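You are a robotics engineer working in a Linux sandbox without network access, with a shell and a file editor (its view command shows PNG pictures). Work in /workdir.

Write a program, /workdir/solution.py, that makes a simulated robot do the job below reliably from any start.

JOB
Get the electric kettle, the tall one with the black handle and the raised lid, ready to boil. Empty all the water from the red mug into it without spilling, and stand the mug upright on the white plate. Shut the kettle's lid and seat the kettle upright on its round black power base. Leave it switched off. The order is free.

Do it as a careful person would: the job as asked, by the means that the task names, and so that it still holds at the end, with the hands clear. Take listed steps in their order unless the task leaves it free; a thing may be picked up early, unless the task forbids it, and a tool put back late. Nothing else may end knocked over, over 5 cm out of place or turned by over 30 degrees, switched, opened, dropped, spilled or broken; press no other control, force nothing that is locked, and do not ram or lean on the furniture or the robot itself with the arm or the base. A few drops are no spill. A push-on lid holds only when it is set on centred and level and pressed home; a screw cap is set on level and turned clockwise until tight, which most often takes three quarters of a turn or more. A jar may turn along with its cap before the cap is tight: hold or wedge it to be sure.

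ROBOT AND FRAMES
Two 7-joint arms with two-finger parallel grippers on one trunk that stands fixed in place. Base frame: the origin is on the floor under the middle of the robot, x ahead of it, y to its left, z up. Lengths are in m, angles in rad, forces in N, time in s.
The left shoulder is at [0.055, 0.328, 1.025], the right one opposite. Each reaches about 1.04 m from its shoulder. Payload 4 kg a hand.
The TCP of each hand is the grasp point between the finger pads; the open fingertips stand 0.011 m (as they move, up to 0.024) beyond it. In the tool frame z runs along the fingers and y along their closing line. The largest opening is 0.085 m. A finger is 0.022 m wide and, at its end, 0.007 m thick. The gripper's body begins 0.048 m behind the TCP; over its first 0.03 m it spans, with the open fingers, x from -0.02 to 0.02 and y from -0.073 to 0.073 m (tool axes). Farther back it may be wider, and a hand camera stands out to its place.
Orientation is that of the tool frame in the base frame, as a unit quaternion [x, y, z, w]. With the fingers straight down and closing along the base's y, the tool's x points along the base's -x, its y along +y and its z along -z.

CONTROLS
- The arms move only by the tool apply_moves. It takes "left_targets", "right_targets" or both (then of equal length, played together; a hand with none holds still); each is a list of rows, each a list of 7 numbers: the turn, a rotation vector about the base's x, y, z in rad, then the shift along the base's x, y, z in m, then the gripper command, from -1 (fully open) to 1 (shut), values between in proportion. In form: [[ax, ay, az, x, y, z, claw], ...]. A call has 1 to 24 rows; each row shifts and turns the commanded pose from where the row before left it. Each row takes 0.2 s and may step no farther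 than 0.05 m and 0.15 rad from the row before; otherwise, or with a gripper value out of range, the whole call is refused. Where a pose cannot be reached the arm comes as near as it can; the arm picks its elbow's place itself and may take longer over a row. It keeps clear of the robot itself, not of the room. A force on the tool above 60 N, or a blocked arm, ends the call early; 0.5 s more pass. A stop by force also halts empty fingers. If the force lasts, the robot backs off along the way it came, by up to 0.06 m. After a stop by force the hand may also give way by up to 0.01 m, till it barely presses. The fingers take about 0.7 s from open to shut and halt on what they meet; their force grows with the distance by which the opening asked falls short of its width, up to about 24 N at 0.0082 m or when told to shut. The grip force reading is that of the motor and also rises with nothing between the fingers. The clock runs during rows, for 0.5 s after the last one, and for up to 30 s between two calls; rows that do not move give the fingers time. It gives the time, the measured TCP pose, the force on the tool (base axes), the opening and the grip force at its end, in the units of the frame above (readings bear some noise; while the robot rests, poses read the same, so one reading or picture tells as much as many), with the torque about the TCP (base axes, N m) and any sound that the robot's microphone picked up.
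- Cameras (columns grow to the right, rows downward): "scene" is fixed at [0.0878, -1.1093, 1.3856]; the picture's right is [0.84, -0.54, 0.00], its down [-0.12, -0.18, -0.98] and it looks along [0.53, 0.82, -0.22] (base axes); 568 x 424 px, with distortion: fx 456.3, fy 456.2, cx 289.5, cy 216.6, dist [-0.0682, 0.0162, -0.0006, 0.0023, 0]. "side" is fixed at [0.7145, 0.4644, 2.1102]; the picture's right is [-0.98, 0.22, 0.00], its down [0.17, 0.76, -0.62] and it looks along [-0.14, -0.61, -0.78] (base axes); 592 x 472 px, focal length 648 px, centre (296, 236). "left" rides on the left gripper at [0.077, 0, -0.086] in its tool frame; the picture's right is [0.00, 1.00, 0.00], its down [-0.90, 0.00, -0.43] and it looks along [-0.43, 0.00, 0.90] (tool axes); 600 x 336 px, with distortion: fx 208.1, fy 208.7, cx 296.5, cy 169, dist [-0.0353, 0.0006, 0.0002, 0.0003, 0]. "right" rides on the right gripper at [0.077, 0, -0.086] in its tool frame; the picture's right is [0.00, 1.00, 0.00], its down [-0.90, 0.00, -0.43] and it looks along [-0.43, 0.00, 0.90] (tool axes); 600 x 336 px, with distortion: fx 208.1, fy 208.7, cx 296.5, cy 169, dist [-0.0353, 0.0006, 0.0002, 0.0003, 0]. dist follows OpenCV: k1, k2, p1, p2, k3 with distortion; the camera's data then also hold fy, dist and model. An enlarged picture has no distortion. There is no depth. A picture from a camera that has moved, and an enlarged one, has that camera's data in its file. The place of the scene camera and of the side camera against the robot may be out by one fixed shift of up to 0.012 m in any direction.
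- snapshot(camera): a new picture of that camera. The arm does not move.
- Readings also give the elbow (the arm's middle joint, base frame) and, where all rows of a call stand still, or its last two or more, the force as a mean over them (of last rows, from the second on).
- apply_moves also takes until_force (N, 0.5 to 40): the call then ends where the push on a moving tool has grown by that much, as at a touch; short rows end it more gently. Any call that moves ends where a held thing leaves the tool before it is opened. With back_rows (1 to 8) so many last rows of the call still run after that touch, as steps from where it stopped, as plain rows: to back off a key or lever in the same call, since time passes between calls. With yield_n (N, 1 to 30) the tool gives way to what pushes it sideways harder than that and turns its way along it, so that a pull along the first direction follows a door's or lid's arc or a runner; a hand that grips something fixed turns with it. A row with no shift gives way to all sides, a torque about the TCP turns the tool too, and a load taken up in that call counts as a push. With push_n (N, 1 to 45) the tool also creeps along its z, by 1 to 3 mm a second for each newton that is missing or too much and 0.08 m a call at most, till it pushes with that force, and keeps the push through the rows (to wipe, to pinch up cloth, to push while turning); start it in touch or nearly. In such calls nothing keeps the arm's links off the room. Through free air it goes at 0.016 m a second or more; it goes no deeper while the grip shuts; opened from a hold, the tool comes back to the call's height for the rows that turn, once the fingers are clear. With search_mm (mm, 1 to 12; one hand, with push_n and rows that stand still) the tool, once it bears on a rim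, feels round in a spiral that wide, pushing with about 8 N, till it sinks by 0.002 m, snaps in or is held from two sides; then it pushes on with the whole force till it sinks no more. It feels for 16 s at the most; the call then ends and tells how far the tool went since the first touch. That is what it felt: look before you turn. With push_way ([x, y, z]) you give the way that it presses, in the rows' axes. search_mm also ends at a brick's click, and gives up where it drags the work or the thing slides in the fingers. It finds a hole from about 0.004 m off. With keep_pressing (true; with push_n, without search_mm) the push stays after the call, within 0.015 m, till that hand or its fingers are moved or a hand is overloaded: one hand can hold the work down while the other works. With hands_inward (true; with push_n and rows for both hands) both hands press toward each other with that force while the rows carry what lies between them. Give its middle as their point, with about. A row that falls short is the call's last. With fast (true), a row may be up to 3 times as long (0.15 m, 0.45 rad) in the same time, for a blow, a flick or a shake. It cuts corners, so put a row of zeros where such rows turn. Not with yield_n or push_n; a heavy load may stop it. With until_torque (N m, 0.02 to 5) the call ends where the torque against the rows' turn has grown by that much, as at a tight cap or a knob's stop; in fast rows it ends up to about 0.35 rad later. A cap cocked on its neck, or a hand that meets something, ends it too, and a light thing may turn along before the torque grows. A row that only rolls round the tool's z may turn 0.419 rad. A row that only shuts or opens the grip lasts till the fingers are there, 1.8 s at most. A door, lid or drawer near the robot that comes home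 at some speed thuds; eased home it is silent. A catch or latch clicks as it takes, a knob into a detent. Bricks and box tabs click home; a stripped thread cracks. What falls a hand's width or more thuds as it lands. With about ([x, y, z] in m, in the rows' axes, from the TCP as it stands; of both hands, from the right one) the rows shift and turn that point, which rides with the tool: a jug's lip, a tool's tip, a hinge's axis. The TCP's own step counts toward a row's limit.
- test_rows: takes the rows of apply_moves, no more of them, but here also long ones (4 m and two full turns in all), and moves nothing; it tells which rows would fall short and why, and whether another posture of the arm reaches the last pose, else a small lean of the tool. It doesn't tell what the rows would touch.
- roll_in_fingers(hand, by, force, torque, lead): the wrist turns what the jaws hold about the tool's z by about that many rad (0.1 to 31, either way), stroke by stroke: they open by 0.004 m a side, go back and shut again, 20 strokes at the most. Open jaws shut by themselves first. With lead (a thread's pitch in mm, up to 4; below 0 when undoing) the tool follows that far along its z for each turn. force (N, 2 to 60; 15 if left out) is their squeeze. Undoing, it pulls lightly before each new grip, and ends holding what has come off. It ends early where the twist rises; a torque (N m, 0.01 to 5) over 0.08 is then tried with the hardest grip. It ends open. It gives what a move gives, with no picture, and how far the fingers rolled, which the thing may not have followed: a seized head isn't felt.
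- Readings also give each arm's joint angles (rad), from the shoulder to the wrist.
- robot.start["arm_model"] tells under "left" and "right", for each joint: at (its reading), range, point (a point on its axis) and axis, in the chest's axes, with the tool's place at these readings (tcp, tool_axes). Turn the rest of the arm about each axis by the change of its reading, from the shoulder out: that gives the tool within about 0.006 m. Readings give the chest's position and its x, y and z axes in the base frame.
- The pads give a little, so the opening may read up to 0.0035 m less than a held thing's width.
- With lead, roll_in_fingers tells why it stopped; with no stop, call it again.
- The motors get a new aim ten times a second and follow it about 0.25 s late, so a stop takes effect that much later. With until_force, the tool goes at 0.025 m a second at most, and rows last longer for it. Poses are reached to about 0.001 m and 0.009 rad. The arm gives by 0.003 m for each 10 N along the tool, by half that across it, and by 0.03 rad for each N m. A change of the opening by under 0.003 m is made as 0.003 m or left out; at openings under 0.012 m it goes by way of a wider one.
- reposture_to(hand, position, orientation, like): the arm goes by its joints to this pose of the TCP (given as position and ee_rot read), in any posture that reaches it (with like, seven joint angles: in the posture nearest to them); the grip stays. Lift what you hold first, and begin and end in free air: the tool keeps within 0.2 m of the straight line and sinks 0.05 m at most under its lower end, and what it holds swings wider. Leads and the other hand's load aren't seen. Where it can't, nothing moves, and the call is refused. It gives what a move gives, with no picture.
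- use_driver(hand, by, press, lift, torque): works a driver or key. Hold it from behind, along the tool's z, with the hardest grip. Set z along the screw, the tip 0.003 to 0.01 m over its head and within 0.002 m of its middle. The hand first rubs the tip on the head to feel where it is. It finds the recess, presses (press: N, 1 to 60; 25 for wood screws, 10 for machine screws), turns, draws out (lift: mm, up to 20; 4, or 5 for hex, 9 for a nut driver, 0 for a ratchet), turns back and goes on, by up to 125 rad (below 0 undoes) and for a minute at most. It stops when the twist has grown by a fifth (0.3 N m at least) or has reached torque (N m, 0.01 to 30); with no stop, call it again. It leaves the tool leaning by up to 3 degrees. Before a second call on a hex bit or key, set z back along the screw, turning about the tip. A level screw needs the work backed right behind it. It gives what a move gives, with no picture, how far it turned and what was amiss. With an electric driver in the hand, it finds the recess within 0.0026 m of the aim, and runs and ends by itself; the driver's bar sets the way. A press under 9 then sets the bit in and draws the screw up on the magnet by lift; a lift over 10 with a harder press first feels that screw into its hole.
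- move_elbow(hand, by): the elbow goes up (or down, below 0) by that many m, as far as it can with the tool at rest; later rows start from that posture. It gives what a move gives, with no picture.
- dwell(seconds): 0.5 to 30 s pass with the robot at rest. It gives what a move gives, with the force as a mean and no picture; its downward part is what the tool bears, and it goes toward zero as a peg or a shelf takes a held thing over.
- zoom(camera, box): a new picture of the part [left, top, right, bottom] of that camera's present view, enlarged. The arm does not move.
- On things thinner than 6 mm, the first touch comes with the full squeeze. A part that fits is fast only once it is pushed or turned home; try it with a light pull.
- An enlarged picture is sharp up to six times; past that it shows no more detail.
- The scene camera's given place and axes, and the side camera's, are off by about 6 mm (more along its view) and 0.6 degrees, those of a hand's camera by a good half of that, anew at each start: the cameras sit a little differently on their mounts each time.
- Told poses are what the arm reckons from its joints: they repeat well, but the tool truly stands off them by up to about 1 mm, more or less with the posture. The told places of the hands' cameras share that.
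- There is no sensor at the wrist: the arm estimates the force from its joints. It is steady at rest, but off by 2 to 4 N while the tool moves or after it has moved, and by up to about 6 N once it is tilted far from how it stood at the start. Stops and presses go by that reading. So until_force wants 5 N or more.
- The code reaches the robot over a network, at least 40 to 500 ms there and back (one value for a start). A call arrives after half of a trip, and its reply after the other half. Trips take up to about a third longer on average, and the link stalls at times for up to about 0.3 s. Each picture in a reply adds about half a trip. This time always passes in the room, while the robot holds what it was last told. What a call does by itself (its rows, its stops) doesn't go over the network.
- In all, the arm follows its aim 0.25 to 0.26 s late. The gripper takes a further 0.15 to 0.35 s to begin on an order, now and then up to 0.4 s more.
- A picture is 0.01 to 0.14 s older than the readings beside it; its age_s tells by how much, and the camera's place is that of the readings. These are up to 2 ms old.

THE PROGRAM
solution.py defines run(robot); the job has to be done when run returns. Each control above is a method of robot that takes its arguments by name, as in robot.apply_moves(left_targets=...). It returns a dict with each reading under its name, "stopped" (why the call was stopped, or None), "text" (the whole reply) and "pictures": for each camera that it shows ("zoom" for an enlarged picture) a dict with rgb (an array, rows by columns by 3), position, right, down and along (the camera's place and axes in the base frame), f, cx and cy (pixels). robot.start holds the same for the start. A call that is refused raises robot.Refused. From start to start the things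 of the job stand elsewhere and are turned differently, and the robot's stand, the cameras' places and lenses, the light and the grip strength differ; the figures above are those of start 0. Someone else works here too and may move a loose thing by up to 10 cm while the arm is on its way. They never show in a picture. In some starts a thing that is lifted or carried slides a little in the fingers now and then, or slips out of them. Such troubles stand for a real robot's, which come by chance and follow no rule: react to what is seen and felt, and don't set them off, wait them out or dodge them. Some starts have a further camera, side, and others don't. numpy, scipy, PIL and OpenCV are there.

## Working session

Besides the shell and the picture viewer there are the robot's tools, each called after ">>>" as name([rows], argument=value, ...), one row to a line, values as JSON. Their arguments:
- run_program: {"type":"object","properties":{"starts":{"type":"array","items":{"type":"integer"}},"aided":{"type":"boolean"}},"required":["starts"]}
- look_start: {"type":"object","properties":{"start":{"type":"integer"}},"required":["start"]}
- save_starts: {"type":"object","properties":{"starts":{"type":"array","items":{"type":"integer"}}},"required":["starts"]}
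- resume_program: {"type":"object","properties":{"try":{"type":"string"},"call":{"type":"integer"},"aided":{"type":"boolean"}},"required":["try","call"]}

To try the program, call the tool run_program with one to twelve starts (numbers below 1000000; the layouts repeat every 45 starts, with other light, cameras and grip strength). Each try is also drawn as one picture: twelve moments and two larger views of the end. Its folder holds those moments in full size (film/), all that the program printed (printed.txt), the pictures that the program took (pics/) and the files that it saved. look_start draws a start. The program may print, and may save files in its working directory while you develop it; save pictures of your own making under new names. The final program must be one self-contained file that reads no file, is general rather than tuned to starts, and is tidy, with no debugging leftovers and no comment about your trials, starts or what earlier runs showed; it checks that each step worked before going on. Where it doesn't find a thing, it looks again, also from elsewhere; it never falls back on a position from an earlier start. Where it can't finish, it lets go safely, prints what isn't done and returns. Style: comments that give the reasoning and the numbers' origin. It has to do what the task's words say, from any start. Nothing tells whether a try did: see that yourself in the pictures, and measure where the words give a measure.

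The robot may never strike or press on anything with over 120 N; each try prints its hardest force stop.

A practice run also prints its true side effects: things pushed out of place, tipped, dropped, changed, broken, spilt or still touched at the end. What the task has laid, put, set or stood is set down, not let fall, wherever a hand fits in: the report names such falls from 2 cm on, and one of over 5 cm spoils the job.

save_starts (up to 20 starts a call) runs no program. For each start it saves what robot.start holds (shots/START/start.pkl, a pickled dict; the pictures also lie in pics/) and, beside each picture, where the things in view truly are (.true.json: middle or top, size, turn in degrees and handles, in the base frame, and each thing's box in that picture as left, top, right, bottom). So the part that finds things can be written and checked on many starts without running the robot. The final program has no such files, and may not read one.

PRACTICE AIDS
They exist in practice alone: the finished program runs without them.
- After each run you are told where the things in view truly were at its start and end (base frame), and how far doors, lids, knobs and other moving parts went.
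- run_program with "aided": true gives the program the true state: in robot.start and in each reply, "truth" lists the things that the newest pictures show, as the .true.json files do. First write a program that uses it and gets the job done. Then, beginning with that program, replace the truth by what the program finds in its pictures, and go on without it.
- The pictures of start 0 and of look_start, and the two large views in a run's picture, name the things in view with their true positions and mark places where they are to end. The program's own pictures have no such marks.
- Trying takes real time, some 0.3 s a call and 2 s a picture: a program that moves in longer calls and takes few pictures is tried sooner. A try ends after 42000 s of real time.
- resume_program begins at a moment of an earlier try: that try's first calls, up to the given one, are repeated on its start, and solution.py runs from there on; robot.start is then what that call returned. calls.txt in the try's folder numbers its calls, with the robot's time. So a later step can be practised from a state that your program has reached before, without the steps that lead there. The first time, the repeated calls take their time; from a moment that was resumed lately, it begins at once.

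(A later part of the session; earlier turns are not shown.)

```bash
cd /workdir && cat src/c_arm.py src/d_plan.py
```

```text
# ---------------------------------------------------------------- the arms

OPEN = 0.085
WRIST = 0.31  # from the TCP back to the wrist's centre


def fingertip(gap):
    """How far the fingertips stand beyond the TCP; they swing forward as they close."""
    return np.interp(gap, [0, 0.025, 0.047, 0.07, OPEN], [0.0245, 0.024, 0.021, 0.016, 0.011])


def hand_hull(gap):
    """Spheres (x, y, z, radius) in the tool frame that cover the hand, measured on side views."""
    tip, half = fingertip(gap), gap / 2
    x, y, z = choices([-0.005, 0.005], [-1, 1], [0.006, 0.018, 0.030])
    parts = [spheres(np.column_stack([x, y * (half + 0.0065), tip - z]), 0.0065)]
    x, y = choices([-0.006, 0.006], [-1, 1])
    knuckle, root = np.array([half + 0.015, tip - 0.051]), np.array([0.046 + 0.12 * gap, -0.072])
    for across, back in (knuckle, (knuckle + root) / 2, root):
        parts.append(spheres(np.column_stack([x, y * across, np.full(4, back)]), 0.013))
    x, y = choices([-0.012, 0, 0.012], [-0.014, 0, 0.014])
    return np.vstack(parts + [
        spheres(np.column_stack([x, y, np.full(9, -0.058)]), 0.010),  # palm
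        spheres([[0, 0, -0.085]], 0.030),
        spheres([[0, 0, z] for z in (-0.115, -0.15, -0.19, -0.23, -0.27)], 0.042),
        spheres([[0, 0, -WRIST]], 0.055),
        spheres([[0.079, 0, -0.095], [-0.043, 0, -0.088], [-0.043, 0, -0.108]], 0.021),  # camera, its weight
        spheres([[0.053, y, -0.152] for y in (-0.03, 0, 0.03)], 0.021)])  # the wrist's own camera housing


class Chain:
    """One arm's kinematics, for many postures at once."""

    def __init__(self, start, side):
        model = start["arm_model"][side]
        chest = pose(start["chest position"])
        chest[:3, :3] = np.transpose(start["chest axes"])
        tool = pose(model["tcp"], Rotation.from_matrix(np.transpose(model["tool_axes"])).as_rotvec())
        self.tool = chest @ tool
        self.rest = np.array(model["at"])
        # The robot drops its elbow rather than turn a joint on past 2.8 rad.
        self.low, self.high = np.clip(np.transpose(model["range"]), -2.8, 2.8)
        self.points = apply(chest, np.array(model["point"]))
        self.axes = unit(np.array(model["axis"]) @ chest[:3, :3].T)
        self.cross = np.cross(np.eye(3), self.axes[:, None])
        self.shoulder = self.points[1]

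    def forward(self, angles):
        """The tool's poses, and the joints' places and axes, for n x 7 angles."""
        count, change = len(angles), angles - self.rest
        turn, shift = np.tile(np.eye(3), (count, 1, 1)), np.zeros((count, 3))
        points, axes = np.empty((count, 7, 3)), np.empty((count, 7, 3))
        for i, cross in enumerate(self.cross):
            points[:, i], axes[:, i] = turn @ self.points[i] + shift, turn @ self.axes[i]
            angle = change[:, i, None, None]
            turn = turn @ (np.eye(3) + np.sin(angle) * cross + (1 - np.cos(angle)) * (cross @ cross))
            shift = points[:, i] - turn @ self.points[i]
        moved = np.tile(np.eye(4), (count, 1, 1))
        moved[:, :3, :3], moved[:, :3, 3] = turn, shift
        return moved @ self.tool, points, axes

    def solve(self, angles, goal, rounds):
        """Damped least squares. The spare freedom keeps the elbow up and the joints off their ends."""
        middle, half = (self.high + self.low) / 2, (self.high - self.low) / 2
        for left in range(rounds, -1, -1):
            tool, points, axes = self.forward(angles)
            twist = np.cross(tool[:, :3, :3], goal[..., :3, :3], axis=-2).sum(-1) / 2
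            error = np.hstack([origin(goal) - origin(tool), WRIST * twist])
            if not left:
                flipped = np.einsum("...ij,...ij", tool[:, :3, :3], goal[..., :3, :3]) < 1
                return angles, norm(error) + flipped
            jacobian = np.concatenate([np.cross(axes, origin(tool)[:, None] - points), WRIST * axes], 2)
            rise = np.cross(axes, points[:, 3:4] - points)[..., 2] * (np.arange(7) < 3)
            wish = (0.5 * rise - 0.4 * ((angles - middle) / half) ** 7) * (left > 2)
            error -= np.einsum("nij,ni->nj", jacobian, wish)
            weights = np.linalg.solve(np.swapaxes(jacobian, 1, 2) @ jacobian + 1e-4 * np.eye(6), error[..., None])
            step = (jacobian @ weights)[..., 0] + wish
            step *= np.minimum(1, 0.4 / (np.abs(step).max(1, keepdims=True) + 1e-9))
            angles = np.clip(angles + step, self.low, self.high)

    def seeds(self, goals):
        """Two first guesses for each goal: elbow up, the wrist bent to either side."""
        wrists = [(1.2, 1, -1.2), (-1.2, 1, 1.2)]
        angles = np.tile([[0, 0.2, 0, 1.5, *wrist] for wrist in wrists], (len(goals), 1, 1))
        toward = bearing(origin(backed(goals, WRIST)) - self.shoulder)
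        angles[..., 0] = (toward * np.sign(self.axes[0, 2]))[:, None]
        return angles.reshape(-1, 7)

    def postures(self, goal):
        """The postures for one pose, the least twisted first."""
        angles, error = self.solve(self.seeds(goal[None]), goal, 40)
        return angles[np.argsort(norm(angles) + 1000 * error)]

    def follow(self, angles, paths):
        """Postures along n paths, and each path's least distance to a joint's end (-1: not followed)."""
        postures, slack = [], np.full(len(paths), np.inf)
        for i in range(paths.shape[1]):
            before = angles
            angles, error = self.solve(angles, paths[:, i], 5 if i else 25)
            # Near a singular posture the joints race; such a path is as bad as one out of reach.
            lost = (error > 0.004) | ((np.abs(angles - before).max(1) > 0.9) & (i > 0))
            # The elbow's last 0.35 rad before it is straight add under 0.012 m of reach.
            ends = np.minimum(np.minimum(angles - self.low, self.high - angles).min(1), angles[:, 3] - 0.35)
            slack = np.where(lost, -1, np.minimum(slack, ends))
            postures.append(angles)
        return np.stack(postures, 1), slack

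    def links(self, angles):
        """Centres of spheres of 0.055 m along the upper arm's outer half and the forearm."""
        joints = self.forward(angles.reshape(-1, 7))[1]
        part = np.linspace(0, 1, 5)[:, None]
        pieces = [joints[:, None, a] + part * (joints[:, None, b] - joints[:, None, a]) for a, b in ((2, 3), (3, 5))]
        return np.concatenate(pieces, 1).reshape(angles.shape[:-1] + (10, 3))


class Arm:
    """One arm: its last readings and its elementary moves."""

    def __init__(self, robot, side):
        self.robot, self.side = robot, side
        self.chain = Chain(robot.start, side)
        self.claw = -1.0
        self.load = None  # the thing held, and its pose in the tool frame
        self.hold = None
        self.read(robot.start)

    def read(self, reply):
        def reading(name):
            return np.array(reply[f"{self.side}_{name}"], float)

        self.pose = pose(reading("position"), Rotation.from_quat(reading("ee_rot")).as_rotvec())
        self.angles, self.force = reading("joint angles"), reading("ft_force")
        self.gap = float(reading("finger_gap"))
        self.text = reply["text"]
        if self.load:
            self.load.pose = self.pose @ self.hold
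        return reply

    def hull(self):
        hand = hand_hull(self.gap)
        return np.vstack([np.column_stack([apply(self.pose, hand[:, :3]), hand[:, 3]]),
                          spheres(self.chain.links(self.angles), 0.055)])

    def distance(self, points):
        nearest = np.inf
        for sphere in self.hull():
            if sphere[3] > 0.02:
                nearest = np.minimum(nearest, norm(points - sphere[:3]) - sphere[3])
        # The fingers, taken as one ball.
        return np.minimum(nearest, norm(points - origin(backed(self.pose, 0.035))) - 0.07)

    def rows(self, path, step, turn):
        """Rows of even speed from the present pose through the poses of a path."""
        keys = np.concatenate([self.pose[None], np.reshape(path, (-1, 4, 4))])
        turns = turn_between(keys[:-1], keys[1:])
        spans = np.maximum(norm(np.diff(origin(keys), axis=0)) / step, norm(turns) / turn) + 1e-6
        run = np.r_[0, np.cumsum(spans)]
        # The speed rises and falls over two rows, so that water and loads stay calm.
        speed = np.ones(int(np.ceil(run[-1])) + 2)
        speed[[0, -1]] = 0.35
        at = np.cumsum(speed) * run[-1] / speed.sum()
        leg = np.clip(np.searchsorted(run, at) - 1, 0, len(spans) - 1)
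        part = ((at - run[leg]) / spans[leg])[:, None]
        poses = pose(turn=turns[leg] * part) @ keys[leg]
        poses[:, :3, 3] = origin(keys[leg]) + part * (origin(keys[leg + 1]) - origin(keys[leg]))
        return self.steps(poses)

    def steps(self, poses):
        poses = np.concatenate([self.pose[None], poses])
        moves = np.hstack([turn_between(poses[:-1], poses[1:]), np.diff(origin(poses), axis=0)])
        return [[*map(float, move), self.claw] for move in moves]

    def play(self, rows, **options):
        """Runs rows; returns why the arm stopped early, or None."""
        for part in np.array_split(np.arange(len(rows)), -(-len(rows) // 24)):
            targets = {f"{self.side}_targets": [rows[i] for i in part]}
            reply = self.read(self.robot.apply_moves(**targets, **options))
            if reply["stopped"]:
                return reply["stopped"]
        return None

    def move(self, path, step=0.03, turn=0.1, **options):
        return self.play(self.rows(path, step, turn), **options)

    def at(self, goal):
        return norm(origin(goal) - origin(self.pose)) < 0.008 and norm(turn_between(self.pose, goal)) < 0.06

    def set_gap(self, gap):
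        self.claw = float(np.clip(1 - 2 * gap / OPEN, -1, 1))
        self.play([[0.0] * 6 + [self.claw]])

    def rest(self, seconds):
        self.read(self.robot.dwell(seconds=seconds))

    def can_follow(self, path):
        """The robot's own verdict on a path from here, since it picks its elbow itself."""
        picked = path[np.unique(np.linspace(0, len(path) - 1, 24).round().astype(int))]
        reply = self.robot.test_rows(**{f"{self.side}_targets": self.steps(picked)})
        return "would fall short" not in reply["text"]

    def reposture(self, angles, goal=None):
        goal = self.chain.forward(angles[None])[0][0] if goal is None else goal
        try:
            self.read(self.robot.reposture_to(
                hand=self.side, position=origin(goal).tolist(), like=angles.tolist(),
                orientation=Rotation.from_matrix(goal[:3, :3]).as_quat().tolist()))
        except self.robot.Refused:
            return False
        return self.at(goal)



# ---------------------------------------------------------------- planning

# A stretch of each of n candidate moves: the tool's poses (n x m), the opening, the thing carried
# with its n poses in the tool frame, and the things that may come nearer than usual, and how near.
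Leg = namedtuple("Leg", "path gap load near", defaults=(None, {}))
Plan = namedtuple("Plan", "cost arm paths angles gap")
# Ways to hold a thing: its n poses in the tool frame with their costs, and the openings before and on it.
Grasps = namedtuple("Grasps", "thing holds costs gap width")

ROOM, EASE = 0.012, 0.04  # the least clearance allowed, and the one past which more is worth nothing
TOUCH = -1.0  # the clearance allowed to a thing that is meant to be touched
BACK = 0.1  # from this far back the hand goes in for a grasp
HIGH = 1.33  # the raised lid ends at 1.24, and a change of posture may sink the tool by 0.05


def raised(arm, tool):
    """The tool taken up above all things, and drawn in as far as the arm needs to get there."""
    lift = np.maximum(HIGH - origin(tool)[..., 2], 0)[..., None] * UP
    wrist = origin(backed(tool, WRIST)) + lift - arm.chain.shoulder
    span = np.sqrt(np.maximum(0.66 ** 2 - wrist[..., 2] ** 2, 0.3 ** 2))
    excess = np.maximum(norm(wrist[..., :2]) - span, 0)
    return shifted(tool, lift - excess[..., None] * heading(bearing(wrist)))


def approach(arm, grasps):
    """Down from above, then in along the fingers."""
    grasp = grasps.thing.pose @ inverse(grasps.holds)
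    ready = backed(grasp, BACK)
    return [Leg(route([raised(arm, ready), ready], [4]), grasps.gap),
            Leg(line(ready, grasp, 8), grasps.gap, None, {grasps.thing: -0.001})]


def retreat(arm, grasp, gap, thing):
    ready = backed(grasp, BACK)
    return [Leg(route([grasp, ready, raised(arm, ready)], [4, 4])[:, 1:], gap, None, {thing: TOUCH})]


def spread(legs, index):
    """Legs repeated so that each candidate can go on in several ways."""
    return [leg._replace(path=leg.path[index], load=leg.load and (leg.load[0], leg.load[1][index])) for leg in legs]


class Planner:
    """Makes candidates for each step and ranks those that the arm can follow without touching."""

    def __init__(self, arms, mug, kettle, plate, base):
        self.arms, self.things = arms, (mug, kettle, plate, base)
        self.mug, self.kettle, self.plate, self.base = self.things

    def stray(self, centres, radii):
        """How deep spheres dip into unknown space.

        Only the room between the robot and the things is known to be free. Beyond it stand walls
        and appliances, taken to be up to 0.35 m tall.
        """
        edge = [thing.place + circle(thing.RADIUS + thing.AROUND, 0, 16) for thing in self.things]
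        outline = ConvexHull(np.vstack(edge + [[[0, 0.7, 0], [0, -0.7, 0]]])[:, :2]).equations
        outside = (centres[..., :2] @ outline[:, :2].T + outline[:, 2]).max(-1)
        return np.maximum(np.minimum(outside, COUNTER + 0.35 - centres[..., 2]) + radii, 0)

    def judge(self, arm, centres, radii, near):
        """The cost of spheres along each of n paths: infinite if they come too near to anything."""
        spare = np.full(centres.shape[:-1], np.inf)
        radii, tight = np.broadcast_to(radii, spare.shape), np.zeros(spare.shape, bool)
        for thing in self.things:
            if near.get(thing) != TOUCH:
                close = norm(centres - thing.place - thing.HEIGHT / 2 * UP) < thing.REACH + EASE + radii
                room = thing.distance(centres[close]) - radii[close]
                tight[close] |= room < near.get(thing, ROOM)
                if thing not in near:
                    spare[close] = np.minimum(spare[close], room)
        for other in self.arms:
            if other is not arm:
                big = radii > 0.03
                tight[big] |= other.distance(centres[big]) - radii[big] < 0.04
        cost = 25 * np.maximum(EASE - spare.min((1, 2)), 0) + 25 * self.stray(centres, radii).max((1, 2))
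        return np.where(tight.any((1, 2)), np.inf, cost)

    def weigh(self, arm, legs, cost):
        """Adds to the costs what the hand and its load meet along the legs."""
        cost = cost.copy()
        for leg in legs:
            wrist = origin(backed(leg.path, WRIST))
            span = norm(wrist - arm.chain.shoulder)
            # The arm folds to 0.25 m and stretches to 0.735 m; the trunk stands behind x = 0.1.
            cost[((span < 0.26) | (span > 0.725) | (wrist[..., 0] < 0.12)).any(1)] = np.inf
        worst = np.zeros(len(cost))
        for leg in legs:
            hand, near = hand_hull(leg.gap), {**leg.near, **({leg.load[0]: TOUCH} if leg.load else {})}
            alive = np.flatnonzero(np.isfinite(cost + worst))
            for part in np.array_split(alive, len(alive) // 200 + 1) if len(alive) else []:
                centres = apply(leg.path[part], hand[:, :3])
                added = self.judge(arm, centres, hand[:, 3], near)
                added[(centres[..., 2] - hand[:, 3]).min((1, 2)) < COUNTER + 0.02] = np.inf
                if leg.load:
                    hull, frames = leg.load[0].hull(), leg.path[part] @ leg.load[1][part, None]
                    added = np.maximum(added, self.judge(arm, apply(frames, hull[:, :3]), hull[:, 3], near))
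                worst[part] = np.maximum(worst[part], added)
        return cost + worst

    def rank(self, arm, legs, cost, from_here=False):
        """The best plans among candidates, best first; from_here keeps the arm's present posture."""
        cost = self.weigh(arm, legs, cost)
        order = np.argsort(cost)[:np.isfinite(cost).sum()]
        found = []
        for first in range(0, min(len(order), 480), 60):
            picked = order[first:first + 60]
            if len(found) >= 6 and cost[picked[0]] > found[0].cost:
                break
            paths = np.concatenate([leg.path[picked] for leg in legs], 1)
            if from_here:
                seeds = np.tile(arm.angles, (len(picked), 1))
            else:
                seeds = arm.chain.seeds(paths[:, 0])
                picked, paths = np.repeat(picked, 2), np.repeat(paths, 2, 0)
            postures, slack = arm.chain.follow(seeds, paths)
            carried = {leg.load[0]: TOUCH for leg in legs if leg.load}
            for i in np.flatnonzero(slack > 0.05):
                total = cost[picked[i]] + 4 * max(0.4 - slack[i], 0)
                links = arm.chain.links(postures[i:i + 1])
                # An elbow that hangs out to the side sweeps over what stands beside the robot.
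                total += self.judge(arm, links, 0.055, carried)[0] + 20 * max(1.33 - links[..., 4, 2].min(), 0)
                if np.isfinite(total):
                    found.append(Plan(total, arm, [leg.path[picked[i]] for leg in legs], postures[i, 0], legs[0].gap))
            found.sort(key=lambda plan: plan.cost)
        return found

    def fetch(self, arm, grasps, uses):
        """Plans that take a thing and go on with one of the moves that uses(arm, tool, hold) offers."""
        legs = approach(arm, grasps)
        keep = np.flatnonzero(np.isfinite(self.weigh(arm, legs, grasps.costs)))
        if not len(keep):
            return []
        index, more, added = uses(arm, legs[-1].path[keep, -1], grasps.holds[keep])
        return self.rank(arm, spread(legs, keep[index]) + more, grasps.costs[keep[index]] + added)

    def go_on(self, arm, uses):
        """The same for a thing that is held already."""
        return self.rank(arm, *uses(arm, arm.pose[None], arm.hold[None])[1:], from_here=True)

    # Both vessels are taken by the upright part of the handle, from the side, with one finger
    # through the loop. The jaws then close in the plane in which the weight tries to tip them and
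    # hold by their shape, and the hand stays far from the water. It comes in a little from the
    # outside, which keeps its knuckle off the wall.

    def by_handle(self, thing):
        side, pitch = choices([-1, 1], np.array(thing.PITCHES) * DEG)
        tool = backed(aimed(thing.GRIP, side * thing.SKEW, pitch), thing.SHORT)
        return Grasps(thing, inverse(tool), 1.5 * np.abs(pitch - thing.PITCHES[0] * DEG), thing.GAP, thing.WIDTH)

    def by_body(self):
        """Across the mug's top from any side but those where a finger would meet the handle."""
        azimuth, pitch = choices(np.r_[-50:51:10, 130:231:10] * DEG, np.array([40, 55, 70, 85]) * DEG)
        tool = backed(aimed([0, 0, Mug.HEIGHT - 0.02], azimuth, pitch), 0.002)
        costs = np.abs(np.sin(azimuth)) + 0.5 * np.abs(pitch - 55 * DEG)
        return Grasps(self.mug, inverse(tool), costs, OPEN, 2 * Mug.RADIUS)

    def swivels(self, grasps, turns, costs):
        """Turning a thing where it stands, by one of the given angles."""
        def uses(arm, tool, hold):
            index, pick = choices(np.arange(len(tool)), np.arange(len(turns)))
            turning = standing([0, 0, 0], np.outer(turns[pick], np.linspace(0, 1, 9)[1:]))
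            path = grasps.thing.pose @ turning @ inverse(hold[index])[:, None]
            near = {self.base: TOUCH, self.plate: TOUCH}
            legs = [Leg(path, grasps.width, (grasps.thing, hold[index]), near)]
            return index, legs + retreat(arm, path[:, -1], grasps.gap, grasps.thing), costs[pick]
        return uses

    def pours(self, arm, tool, hold):
        """The mug goes up, to the kettle, and through the tilt, over the lip opposite its handle."""
        index, yaw, side, extra, detour = choices(
            np.arange(len(tool)), np.arange(-180, 180, 15) * DEG, np.array([0, -20, 20, -40, 40]) * DEG,
            [0, 0.015, 0.035], [0.05, 0.13])
        tool, hold = tool[index], hold[index]
        mug = tool @ hold
        way = -heading(yaw + side)
        tilts = np.linspace(0, 110 * DEG, 9)
        # The lip stays as low as the mug's wall allows over the kettle's rim, 0.04 m behind it, and
        # short of the middle by the 0.012 m that the water flies on.
        height = 0.02 + np.maximum(np.minimum(Mug.HEIGHT * np.cos(tilts), 0.048 / np.tan(tilts + 1e-6)), 0)
        mouth = apply(self.kettle.pose, Kettle.HEIGHT * UP[None])
        lip = (mouth - 0.012 * way + extra[:, None] * UP)[:, None] + height[:, None] * UP
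        from_lip = standing(-Mug.RADIUS * way - Mug.HEIGHT * UP, yaw)
        tilting = pose(lip, np.cross(UP, way)[:, None] * tilts[:, None]) @ from_lip[:, None]
        beside = shifted(tilting[:, 0], -detour[:, None] * way)
        lifted = standing(origin(mug) * [1, 1, 0] + origin(beside) * UP, yaw_of(mug))
        grip, load = inverse(hold)[:, None], (self.mug, hold)
        legs = [Leg(route([mug, lifted], [4]) @ grip, Mug.WIDTH, load, {self.plate: TOUCH, self.kettle: 0.005}),
                Leg(route([lifted, beside, tilting[:, 0]], [7, 2])[:, 1:] @ grip, Mug.WIDTH, load),
                Leg(tilting[:, 1:] @ grip, Mug.WIDTH, load, {self.kettle: 0.009})]
        return index, legs, 40 * extra + 0.2 * np.abs(wrap(yaw - yaw_of(mug))) + 1.2 * np.abs(side) + detour

    def put_downs(self, spot):
        """The mug goes to a spot, and the hand away."""
        def uses(arm, tool, hold):
            index, yaw = choices(np.arange(len(tool)), np.arange(-180, 180, 10) * DEG)
            tool, hold = tool[index], hold[index]
            mug, down = tool @ hold, standing(spot, yaw)
            level = np.maximum(origin(mug)[:, 2:], spot[2] + 0.035) * UP
            lifted, over = (standing(origin(at) * [1, 1, 0] + level, yaw_of(at)) for at in (mug, down))
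            grip, load = inverse(hold)[:, None], (self.mug, hold)
            near = {self.plate: TOUCH, self.kettle: 0.005}
            legs = [Leg(route([mug, lifted, over], [1, 8]) @ grip, Mug.WIDTH, load, near),
                    Leg(line(over, down, 4) @ grip, Mug.WIDTH, load, {self.plate: TOUCH})]
            # A handle that points at the power base would stand in the kettle's way.
            toward = np.maximum(np.cos(yaw - bearing(self.base.place - spot)), 0)
            cost = 0.2 * np.abs(wrap(yaw - yaw_of(mug))) + 0.3 * toward
            return index, legs + retreat(arm, down @ grip[:, 0], Mug.GAP, self.mug), cost
        return uses

    def carries(self, arm, tool, hold):
        """The kettle goes to its base, low over the worktop where there is room, and the hand away."""
        index, yaw, bow, height = choices(
            np.arange(len(tool)), np.arange(-180, 180, 10) * DEG, [0, 0.06, 0.12, -0.1], [0.045, 0.135])
        tool, hold = tool[index], hold[index]
        kettle = tool @ hold
        seated = self.base.seat() @ standing([0, 0, 0], yaw)
        level = np.maximum(COUNTER + height, origin(seated)[:, 2] + 0.022)[:, None]
        lifted, over = (standing(origin(at) * [1, 1, 0] + level * UP, yaw_of(at)) for at in (kettle, seated))
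        aside = np.cross(UP, unit(origin(over) - origin(lifted)))
        middle = shifted(line(lifted, over, 2)[:, 0], bow[:, None] * aside)
        grip, load = inverse(hold)[:, None], (self.kettle, hold)
        near = {self.base: TOUCH, self.plate: TOUCH}
        legs = [Leg(route([kettle, lifted], [1]) @ grip, Kettle.WIDTH, load, {**near, self.mug: 0.004}),
                Leg(route([lifted, middle, over], [6, 6])[:, 1:] @ grip, Kettle.WIDTH, load, {self.base: TOUCH}),
                Leg(line(over, seated, 1) @ grip, Kettle.WIDTH, load, near)]
        legs += retreat(arm, seated @ grip[:, 0], Kettle.GAP, self.kettle)
        return index, legs, 2 * np.abs(bow) + 20 * (height - 0.045) + 0.1 * np.abs(wrap(yaw - yaw_of(kettle)))

    # The lid falls shut once it is pushed a little way, and latches when its knob is pressed.

    def nudge(self, arm):
        kettle = self.kettle
        azimuth, pitch = choices(np.arange(-120, 121, 15) * DEG, np.array([25, 40, 55]) * DEG)
        way = -kettle.pose[:3, 0]
        edge = apply(kettle.pose @ kettle.lid_frame(), np.array([[-0.02, 0, 0]]))[0]
        touch = backed(aimed(edge, azimuth, pitch), fingertip(0) - 0.005)
        ready, past = shifted(touch, -0.065 * way), shifted(touch, 0.03 * way)
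        legs = [Leg(route([raised(arm, ready), ready], [4]), 0), Leg(line(ready, past, 4), 0, None, {kettle: TOUCH}),
                Leg(line(past, raised(arm, past), 2), 0, None, {kettle: TOUCH})]
        return self.rank(arm, legs, 0.5 * (1 - np.cos(azimuth - bearing(way))) + np.abs(pitch - 40 * DEG))

    def press(self, arm):
        kettle = self.kettle
        azimuth, pitch = choices(np.arange(-120, 121, 15) * DEG, np.array([35, 45, 55, 65]) * DEG)
        knob = apply(kettle.pose @ kettle.lid_frame(), Kettle.KNOB[None])[0]
        touch = backed(aimed(knob + 0.007 * UP, azimuth, pitch), fingertip(0) - 0.003)
        ready = shifted(touch, 0.035 * UP)
        legs = [Leg(route([raised(arm, ready), ready], [2]), 0), Leg(line(ready, touch, 2), 0, None, {kettle: TOUCH}),
                Leg(line(touch, raised(arm, ready), 2), 0, None, {kettle: TOUCH})]
        return self.rank(arm, legs, np.abs(pitch - 60 * DEG))
```

```bash
cd /workdir && cat src/e_camera.py src/f_fit.py
```

```text
# ---------------------------------------------------------------- the cameras

class View:
    """One picture, with the camera's told pose and the spheres that cover the arms at that time."""

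    def __init__(self, camera, picture, blockers):
        self.camera, self.blockers = camera, blockers
        axes = np.transpose([picture[axis] for axis in ("right", "down", "along")])
        self.told = pose(picture["position"], Rotation.from_matrix(axes).as_rotvec())
        self.focal = np.array([picture["f"], picture.get("fy", picture["f"])])
        self.centre = np.array([picture["cx"], picture["cy"]])
        self.distortion = picture.get("dist", np.zeros(5))
        self.rgb = np.asarray(picture["rgb"], np.float32)
        self.size = np.array(self.rgb.shape[1::-1])

    @property
    def pose(self):
        return self.told @ pose(self.camera.error[:3], self.camera.error[3:])

    def project(self, points, frame=None):
        """Pixels of points in the base frame; points behind the camera land far outside."""
        frame = self.pose if frame is None else frame
        local = (points - origin(frame)) @ frame[:3, :3]
        x, y = np.moveaxis(np.clip(local[..., :2] / np.maximum(local[..., 2:], 1e-6), -2.2, 2.2), -1, 0)
        k1, k2, p1, p2, k3 = self.distortion
        r2 = x * x + y * y
        gain = 1 + r2 * (k1 + r2 * (k2 + r2 * k3))
        bent = [x * gain + 2 * p1 * x * y + p2 * (r2 + 2 * x * x), y * gain + p1 * (r2 + 2 * y * y) + 2 * p2 * x * y]
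        return self.centre + self.focal * np.stack(bent, -1)

    def contains(self, pixels, margin=2):
        return ((pixels > margin) & (pixels < self.size - 1 - margin)).all(-1)

    def colours(self, points):
        """The picture's colours at a table of points."""
        pixels = self.project(points).astype(np.float32)
        return cv2.remap(self.rgb, pixels, None, cv2.INTER_LINEAR, borderMode=cv2.BORDER_REPLICATE)


def unblocked(points, eye, blockers):
    """Which points the eye sees past the spheres; those that hold the eye itself do not count."""
    centres, radii = blockers[:, :3] - eye, blockers[:, 3]
    rays = unit(points - eye)
    along = np.clip(rays @ centres.T, 0, norm(points - eye)[:, None])
    hit = norm(centres) ** 2 - 2 * along * (rays @ centres.T) + along ** 2 < (radii + 0.002) ** 2
    return ~(hit & (norm(centres) > radii + 0.01)).any(1)


# ---------------------------------------------------------------- fitting shapes to pictures

DEPTHS = np.cumsum(np.linspace(0.003, 0.014, 32))  # where a ray is probed, out to 0.27 m
SLOTS = np.arange(-24, 25)  # the places at which a picture is read across an edge


def visible_edges(thing, things, eye, blockers):
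    """A thing's edges that show from a place: points, the way across them in the picture, cues."""
    rows = placed(thing.edges(apply(inverse(thing.pose), eye[None])[0]), thing.pose)
    rows = rows[unblocked(rows[:, :3], eye, blockers)]
    points, rays = rows[:, :3], unit(eye - rows[:, :3])
    across = np.cross(rows[:, 3:6], rays)
    end_on = norm(across) < 0.3
    across = unit(across) * np.sign(np.einsum("ij,ij->i", across, rows[:, 6:9]))[:, None]
    probes = rays[:, None] * np.minimum(DEPTHS, norm(eye - points)[:, None])[..., None]
    sunk = np.minimum(thing.distance(points), 0) - 0.0012  # the solid is a little fuller than the thing
    shown = ~end_on & (thing.distance(points[:, None] + probes).min(1) > sunk)
    outline = shown & (rows[:, 10] > 0)
    beside = (points + 0.003 * across)[outline, None] + rays[outline, None] * np.r_[DEPTHS[:18], -DEPTHS[:18]][:, None]
    shown[outline] = thing.distance(beside).min(1) > 0
    for other in things:
        if other is not thing and other.pose is not None:
            near = shown & (norm(points - other.middle) < other.REACH + DEPTHS[-1])
            shown[near] = other.distance(points[near, None] + probes[near, 2:]).min(1) > 0.001
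    return points[shown], across[shown], rows[shown, 9].astype(int)


class Scan:
    """How strongly a picture shows an edge at each distance across each expected edge of a thing."""

    def __init__(self, view, thing, things, reach):
        self.view, self.thing = view, thing
        eye = origin(view.pose)
        points, across, cues = visible_edges(thing, things, eye, view.blockers)
        inside = view.contains(view.project(points), 4)
        self.points, self.across, self.cues = points[inside], across[inside], cues[inside]
        self.pixel = norm(view.project(self.points + 0.001 * self.across) - view.project(self.points)) ** -1 * 0.001
        self.step = np.maximum(0.6 * self.pixel, reach / 20)
        self.strength = np.zeros((len(self.points), len(SLOTS) - 2))
        if len(self.points):
            ladder = self.points[:, None] + (self.across * self.step[:, None])[:, None] * SLOTS[:, None]
            # Three readings side by side average out the worktop's speckle.
            along = 0.0015 * unit(np.cross(self.across, eye - self.points))[:, None]
            colours = sum(view.colours(ladder + side * along) for side in (-1, 0, 1)) / 3
            change = colours[:, 2:] - colours[:, :-2]
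            change /= 25 + cv2.blur(colours.mean(2), (17, 1))[:, 1:-1, None]
            signed = np.einsum("nsc,nc->ns", change, CUES[self.cues])
            self.strength = np.where((self.cues == ANY)[:, None], norm(change) / 2, np.maximum(signed, 0))

    def slopes(self, pivot):
        """How far each edge moves across itself with a shift, and a turn about the pivot."""
        return np.hstack([self.across, np.cross(self.points - pivot, self.across)])

    def peaks(self, reach):
        """For each edge the likeliest offset, and how clearly (0 to 1) an edge shows there."""
        left, middle, right = self.strength[:, :-2], self.strength[:, 1:-1], self.strength[:, 2:]
        offsets = SLOTS[2:-2] * self.step[:, None]
        clear = np.where((middle >= left) & (middle > right), middle ** 2 / (middle ** 2 + 0.1 ** 2), 0)
        merit = np.sqrt(middle) * clear * np.exp(-0.5 * (offsets / (reach + self.pixel[:, None])) ** 2)
        best = np.arange(len(merit)), merit.argmax(1)
        vertex = (right - left)[best] / (4 * middle - 2 * left - 2 * right + 1e-9)[best]
        return offsets[best] + np.clip(vertex, -0.5, 0.5) * self.step, clear[best]


def twisted(frame, pivot, twist):
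    return shifted(turned(frame, pivot, twist[3:]), twist[:3])


def search(thing, views, things, pivot, spread):
    """The twist, within about the given spreads, that lays most of a thing's edges on seen ones."""
    reach = min(2 * (spread[:3].max() + 0.07 * spread[3:].max()), 0.03)
    scans = [Scan(view, thing, things, reach) for view in views]
    slopes = np.vstack([scan.slopes(pivot) / scan.step[:, None] for scan in scans])
    if len(slopes) < 10:
        return np.zeros(6)
    strength = np.vstack([scan.strength for scan in scans])
    votes = strength ** 2 / (strength ** 2 + 0.15 ** 2)
    votes = np.pad(votes - votes.mean(1, keepdims=True), ((0, 0), (1, 1)))
    random, best = np.random.default_rng(0), np.zeros((1, 6))
    for size, blur in ((1, 2.0), (0.4, 1.4), (0.2, 1.0), (0.1, 0.7)):
        table = cv2.GaussianBlur(votes, (13, 1), blur)
        twists = best[random.integers(len(best), size=1200)] + size * spread * random.standard_normal((1200, 6))
        twists[:len(best)] = best
        slots = np.clip(np.rint(twists @ slopes.T) - SLOTS[0], 0, len(SLOTS) - 1).astype(int)
        score = table[np.arange(len(table)), slots].mean(1) - 0.002 * norm(twists / spread) ** 2
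        best = twists[np.argsort(-score)[:12]]
    return best[0]


def refine(sightings, things, priors, cameras=(), reaches=(0.004, 0.002, 0.001, 0.001)):
    """Moves things, and the given cameras, till the edges match in all sightings (view, thing).

    priors holds for each thing to be moved where it is expected, a pivot, and the spreads of a
    twist about it. Returns each sighting's scan with its edges' agreement (0 to 1), and each
    thing's remaining uncertainty.
    """
    slots = {item: slice(6 * i, 6 * i + 6) for i, item in enumerate([*priors, *cameras])}
    spreads = np.concatenate([prior.spread for prior in priors.values()] + [camera.spread for camera in cameras])
    for reach in reaches:
        state = np.concatenate([prior.twist_to(thing.pose) for thing, prior in priors.items()]
                               + [camera.error for camera in cameras])
        scans = [Scan(view, thing, things, 2 * reach) for view, thing in sightings]
        slopes = [np.zeros((len(scan.points), len(spreads))) for scan in scans]
        for scan, table in zip(scans, slopes):
            if scan.thing in slots:
                table[:, slots[scan.thing]] = scan.slopes(priors[scan.thing].pivot)
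            if scan.view.camera in slots:
                frame = scan.view.pose
                table[:, slots[scan.view.camera]] = -scan.slopes(origin(frame)) @ np.kron(np.eye(2), frame[:3, :3])
        slopes, pixel = np.vstack(slopes), np.concatenate([scan.pixel for scan in scans])
        offsets, clear = np.hstack([scan.peaks(reach) for scan in scans])
        # Neighbouring edges share their errors, so each counts as if it were four times as rough.
        noise, step = 0.0003 + 0.5 * pixel, np.zeros(len(spreads))
        for tolerance in (reach, reach / 2, reach / 2):
            agreement = clear / (1 + ((offsets - slopes @ step) / (tolerance + pixel)) ** 2) ** 2
            weighted = slopes.T * agreement / (4 * noise) ** 2
            information = weighted @ slopes + np.diag(spreads ** -2.0)
            step = np.linalg.solve(information, weighted @ offsets - state / spreads ** 2)
        for thing, prior in priors.items():
            thing.pose = twisted(thing.pose, prior.pivot, step[slots[thing]])
        for camera in cameras:
            camera.error = camera.error + step[slots[camera]]
    near = np.abs(offsets - slopes @ step) < 0.001 + pixel
    for scan, part in zip(scans, np.split(np.arange(len(near)), np.cumsum([len(scan.points) for scan in scans]))):
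        scan.agreement, scan.residual = (clear * near)[part], (offsets - slopes @ step)[part]
    doubt = np.sqrt(np.diag(np.linalg.inv(information)))
    return scans, {thing: doubt[slots[thing]] for thing in priors}


class Prior(namedtuple("Prior", "pose pivot spread")):
    def twist_to(self, frame):
        moved = apply(frame @ inverse(self.pose), self.pivot[None])[0]
        return np.r_[moved - self.pivot, turn_between(self.pose, frame)]
```

```bash
cd /workdir && cat src/h_job.py
```

```text
# ---------------------------------------------------------------- the job

class Retry(Exception):
    """Something was not as expected; the step begins anew after a fresh look."""


# Places high over the front of the worktop from which a hand sees it all: TCP, azimuth, pitch.
LOOKOUTS = {"right": [([0.45, -0.33, 1.35], 0, 50), ([0.50, -0.10, 1.38], -30, 30), ([0.45, -0.58, 1.36], 30, 30)],
            "left": [([0.45, -0.05, 1.38], -25, 35), ([0.62, 0.20, 1.36], -75, 20), ([0.52, 0.36, 1.36], -62, 20)]}

# Ways to get ready for the pour: their effort, and the yaws to which the mug and the kettle are turned.
TURNINGS = [(0, None, None), (1.5, -50 * DEG, None), (1.5, 180 * DEG, None), (2.5, None, 110 * DEG),
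            (4, -50 * DEG, 110 * DEG)]


def change(before, after):
    """How far the things's foot moved and by how much it turned."""
    return norm(origin(after) - origin(before)), norm(turn_between(before, after))


class Job:
    def __init__(self, robot):
        self.arms = self.right, self.left = Arm(robot, "right"), Arm(robot, "left")
        self.things = self.mug, self.kettle, self.plate, self.base = Mug(), Kettle(), Plate(), Base()
        self.planner = Planner(self.arms, *self.things)
        self.eyes = Eyes(self.arms, *self.things)
        self.emptied = self.latched = False

    # Getting about

    def travel(self, arm, goal, angles=None):
        """From one high pose to another, by the joints if the robot finds a way, else straight."""
        if angles is None:
            angles = arm.chain.postures(goal)[0]
        if arm.reposture(angles, goal):
            return True
        for way in ([goal], [raised(arm, aimed(arm.chain.shoulder + [0.4, 0, 0], 0, 50 * DEG)), goal]):
            path = route([arm.pose, *way], [8] * len(way))[1:]
            if arm.can_follow(path) and not arm.move(path):
                arm.reposture(angles, goal)
                return arm.at(goal)
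        return False

    def post(self, arm, number=-1):
        place, azimuth, pitch = LOOKOUTS[arm.side][number]
        goal = aimed(place, azimuth * DEG, pitch * DEG)
        return arm.at(goal) or self.travel(arm, goal)

    def begin(self, plans):
        """Takes the arm down the first leg of the best plan that the robot itself can follow."""
        for plan in plans[:8]:
            arm = plan.arm
            self.post(self.left if arm is self.right else self.right)
            if self.travel(arm, plan.paths[0][0], plan.angles) and arm.can_follow(np.concatenate(plan.paths)):
                arm.set_gap(plan.gap)
                self.go(arm, plan.paths[0])
                return plan
        raise Retry("no way found for the arm")

    def confirm(self, plans):
        """The best plan from the arm's present posture that the robot itself can follow."""
        for plan in plans[:12]:
            if plan.arm.can_follow(np.concatenate(plan.paths)):
                return plan
        raise Retry("no way found for the arm to go on")

    def go(self, arm, path, **options):
        stopped = arm.move(path, **options)
        if stopped or not arm.at(np.reshape(path, (-1, 4, 4))[-1]):
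            raise Retry(stopped or "the arm fell short")

    def withdraw(self, arm):
        """Backs an empty hand out along its fingers and takes it up."""
        if origin(arm.pose)[2] < HIGH - 0.02:
            ready = backed(arm.pose, 0.1)
            arm.move([ready, raised(arm, ready)], step=0.02)

    # Taking and setting down

    def take(self, plans, grasps):
        """Goes in for a grasp in stages, following small shifts of the thing, and shuts the fingers."""
        thing, planned = grasps.thing, grasps.thing.pose
        plan = self.begin(plans)
        arm, grip = plan.arm, inverse(planned) @ plan.paths[1][-1]
        for short in (0.045, 0.0):
            self.eyes.look(thing)
            moved, swung = change(planned, thing.pose)
            if moved > 0.015 or swung > 12 * DEG:
                raise Retry(f"the {thing.name} has moved")
            self.go(arm, backed(thing.pose @ grip, short), step=0.012)
        arm.set_gap(0)
        print("gripped", arm.gap, arm.force, arm.robot.brief())
        if abs(arm.gap - grasps.width) > 0.007:
            arm.set_gap(grasps.gap)
            raise Retry(f"the fingers missed the {thing.name}")
        arm.load, arm.hold = thing, inverse(arm.pose) @ thing.pose
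        return plan

    def carry(self, arm, path, **options):
        stopped = arm.move(path, **{"step": 0.015, "turn": 0.06, **options})
        print("carry", arm.gap, arm.force, stopped, arm.robot.brief())
        if stopped:
            raise Retry(stopped)

    def lower(self, arm, force):
        arm.move(shifted(arm.pose, -0.035 * UP), step=0.003, until_force=force)

    def release(self, arm, gap):
        arm.load = None
        arm.set_gap(gap)

    def swivel(self, grasps, yaw, slack):
        """Turns a thing on the spot toward a yaw, as far as one grasp allows."""
        thing, turns = grasps.thing, np.r_[-180:-15:10, 20:181:10] * DEG
        left_over = np.maximum(np.abs(wrap(yaw_of(thing.pose) + turns - yaw)) - slack, 0)
        uses = self.planner.swivels(grasps, turns, 3 * left_over + 0.2 * np.abs(turns))
        plans = sorted((plan for arm in self.arms for plan in self.planner.fetch(arm, grasps, uses)),
                       key=lambda plan: plan.cost)
        plan = self.take(plans, grasps)
        arm = plan.arm
        self.carry(arm, plan.paths[2] @ inverse(plan.paths[1][-1]) @ arm.pose)
        self.release(arm, grasps.gap)
        self.withdraw(arm)

    # The steps

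    def pour_plans(self, mug_yaw=None, kettle_yaw=None):
        """The plans for the pour, if need be as they would be with the two things turned."""
        before = self.mug.pose, self.kettle.pose
        for thing, yaw in ((self.mug, mug_yaw), (self.kettle, kettle_yaw)):
            if yaw is not None:
                thing.pose = standing(thing.place, yaw)
        plans = self.planner.fetch(self.right, self.planner.by_handle(self.mug), self.planner.pours)
        self.mug.pose, self.kettle.pose = before
        return plans

    def empty_mug(self):
        arm, mug, kettle = self.right, self.mug, self.kettle
        self.eyes.look(mug, kettle)
        best = (np.inf,)
        for effort, mug_yaw, kettle_yaw in TURNINGS:
            plans = self.pour_plans(mug_yaw, kettle_yaw) if best[0] > effort + 1 else []
            if plans and plans[0].cost + effort < best[0]:
                best = plans[0].cost + effort, plans, mug_yaw, kettle_yaw
        cost, plans, mug_yaw, kettle_yaw = best
        print("pour plan", cost, mug_yaw, kettle_yaw)
        if kettle_yaw is not None:
            self.swivel(self.planner.by_handle(kettle), kettle_yaw, 20 * DEG)
            raise Retry("the kettle had to be turned first")
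        if mug_yaw is not None:
            self.swivel(self.planner.by_body(), mug_yaw, 0)
            raise Retry("the mug had to be turned first")
        self.take(plans, self.planner.by_handle(mug))
        self.carry(arm, shifted(arm.pose, 0.015 * UP), step=0.005)
        self.eyes.look(mug, kettle)
        plan = self.confirm(self.planner.go_on(arm, self.planner.pours))
        self.carry(arm, plan.paths[0])
        self.eyes.look(mug)
        self.carry(arm, plan.paths[1])
        self.eyes.look(mug, kettle)
        self.carry(arm, plan.paths[2][:4], turn=0.04)
        self.eyes.look(mug)
        self.carry(arm, plan.paths[2][4:], turn=0.04)
        arm.rest(2)
        self.eyes.look(mug)
        self.emptied = True
        self.carry(arm, np.concatenate([plan.paths[2][::-1], plan.paths[1][:-4:-1]]), turn=0.1)

    def place_mug(self):
        arm, mug, plate = self.right, self.mug, self.plate
        for _ in range(3):
            self.eyes.look(mug, plate)
            plan = self.confirm(self.planner.go_on(arm, self.planner.put_downs(plate.place + Plate.FLOOR * UP)))
            self.carry(arm, np.concatenate([plan.paths[0], [shifted(plan.paths[1][-1], 0.025 * UP)]]))
            self.eyes.look(mug, plate)
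            if norm((mug.place - plate.place)[:2]) < 0.01:
                break
        self.lower(arm, 6)
        print("down", arm.gap, arm.force, arm.robot.brief())
        self.release(arm, Mug.GAP)
        self.withdraw(arm)
        self.eyes.look(mug, plate)
        print("placed", arm.robot.brief())

    def shut_lid(self):
        kettle = self.kettle
        self.eyes.look(kettle)
        if kettle.lid > 20 * DEG:
            before = kettle.pose
            plan = self.begin(self.best(self.planner.nudge), 0)
            self.eyes.look(kettle)
            if change(before, kettle.pose)[0] > 0.008:
                raise Retry("the kettle has moved")
            self.go(plan.arm, plan.paths[1], step=0.008)
            self.go(plan.arm, plan.paths[2])
            self.eyes.look(kettle)
            if kettle.lid > 20 * DEG:
                raise Retry("the lid stayed up")
        before = kettle.pose
        plan = self.begin(self.best(self.planner.press), 0)
        arm = plan.arm
        self.eyes.look(kettle)
        if change(before, kettle.pose)[0] > 0.005:
            raise Retry("the kettle has moved")
        arm.move(shifted(plan.paths[1][-1], -0.012 * UP), step=0.004, until_force=6)
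        print("touch", origin(arm.pose) - origin(plan.paths[1][-1]), arm.force, arm.robot.brief())
        for _ in range(14):
            self.latched = "click" in arm.text
            if self.latched or arm.force[2] > 50:
                break
            arm.play(arm.steps(shifted(arm.pose, -0.003 * UP)[None]))
            print("press", origin(arm.pose) - origin(plan.paths[1][-1]), arm.force, arm.robot.brief())
        arm.move(plan.paths[2])
        if not self.latched:
            raise Retry("the lid did not click")

    def best(self, planning):
        return planning(self.right) or planning(self.left)

    def rearrange(self, planning):
        """Turns the kettle on the spot to where the given planning succeeds."""
        kettle, turns, costs = self.kettle, [], []
        before = kettle.pose
        for turn in np.arange(-150, 151, 25) * DEG:
            kettle.pose = before @ standing([0, 0, 0], turn)
            plans = planning() if turn else None
            if plans:
                turns.append(turn)
                costs.append(plans[0][0] + 0.5 * abs(turn))
        kettle.pose = before
        plans = sorted((pair for arm in self.arms for pair in self.planner.swivel(arm, np.array(turns), np.array(costs))),
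                       key=lambda pair: pair[0])
        plan = self.take(plans, kettle, HANDLE_GAP, HANDLE_HOLD)
        arm = plan.arm
        self.carry(arm, arm.pose @ inverse(plan.paths[1][-1]) @ plan.paths[2])
        self.release(arm, HANDLE_GAP)
        self.withdraw(arm)
        self.post(arm)
        raise Retry("the kettle had to be turned first")

    def seat_kettle(self):
        kettle, base, arm = self.kettle, self.base, self.right
        self.eyes.look(kettle, base, self.mug)
        plans = self.planner.fetch_and_seat(arm)
        if not plans or plans[0][0] > 2.5:
            return self.rearrange(lambda: self.planner.fetch_and_seat(arm))
        self.take(plans, kettle, HANDLE_GAP, HANDLE_HOLD)
        self.carry(arm, shifted(arm.pose, 0.03 * UP), step=0.005)
        for _ in range(2):
            self.eyes.look(kettle)
            self.carry(arm, standing(kettle.place * [1, 1, 0] + (COUNTER + 0.025) * UP, yaw_of(kettle.pose)) @ inverse(arm.hold))
        self.eyes.look(kettle, base)
        plan = self.confirm(self.planner.seat(arm))
        self.carry(arm, np.concatenate(plan.paths[:2]))
        for height in (0.02, 0.012):
            self.eyes.look(kettle, base)
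            self.carry(arm, shifted(base.seat() @ standing([0, 0, 0], yaw_of(kettle.pose)), height * UP) @ inverse(arm.hold))
        self.eyes.look(kettle)
        self.lower(arm, 10)
        print("down", arm.force, arm.robot.brief(), base.place)
        self.release(arm, HANDLE_GAP)
        self.withdraw(arm)
        self.eyes.look(kettle)
        print("seated", (kettle.place - base.place).round(4), arm.robot.brief())

    def survey(self):
        for arm in self.arms:
            arm.move(raised(arm, turned(arm.pose, origin(arm.pose), [0, -25 * DEG, 0])))
        self.post(self.left)
        for arm in self.arms:
            for number in range(len(LOOKOUTS[arm.side])):
                self.post(arm, number)
                self.eyes.survey(arm)

    def work(self):
        for step in self.steps():
            for _ in range(6):
                try:
                    print("--", step.__name__)
                    step()
                    break
                except Retry as reason:
                    print("RETRY", reason, self.right.robot.brief())
                    for arm in self.arms:
                        if arm.load:
                            arm.rest(2)
                            print("held", arm.gap, arm.robot.brief())
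                            self.eyes.look(arm.load)
                            if arm.gap > 0.005:
                                return
                            self.release(arm, 0.05)
                        self.withdraw(arm)
            else:
                return
        self.post(self.right)

    def steps(self):
        return self.survey, self.empty_mug, self.place_mug
```

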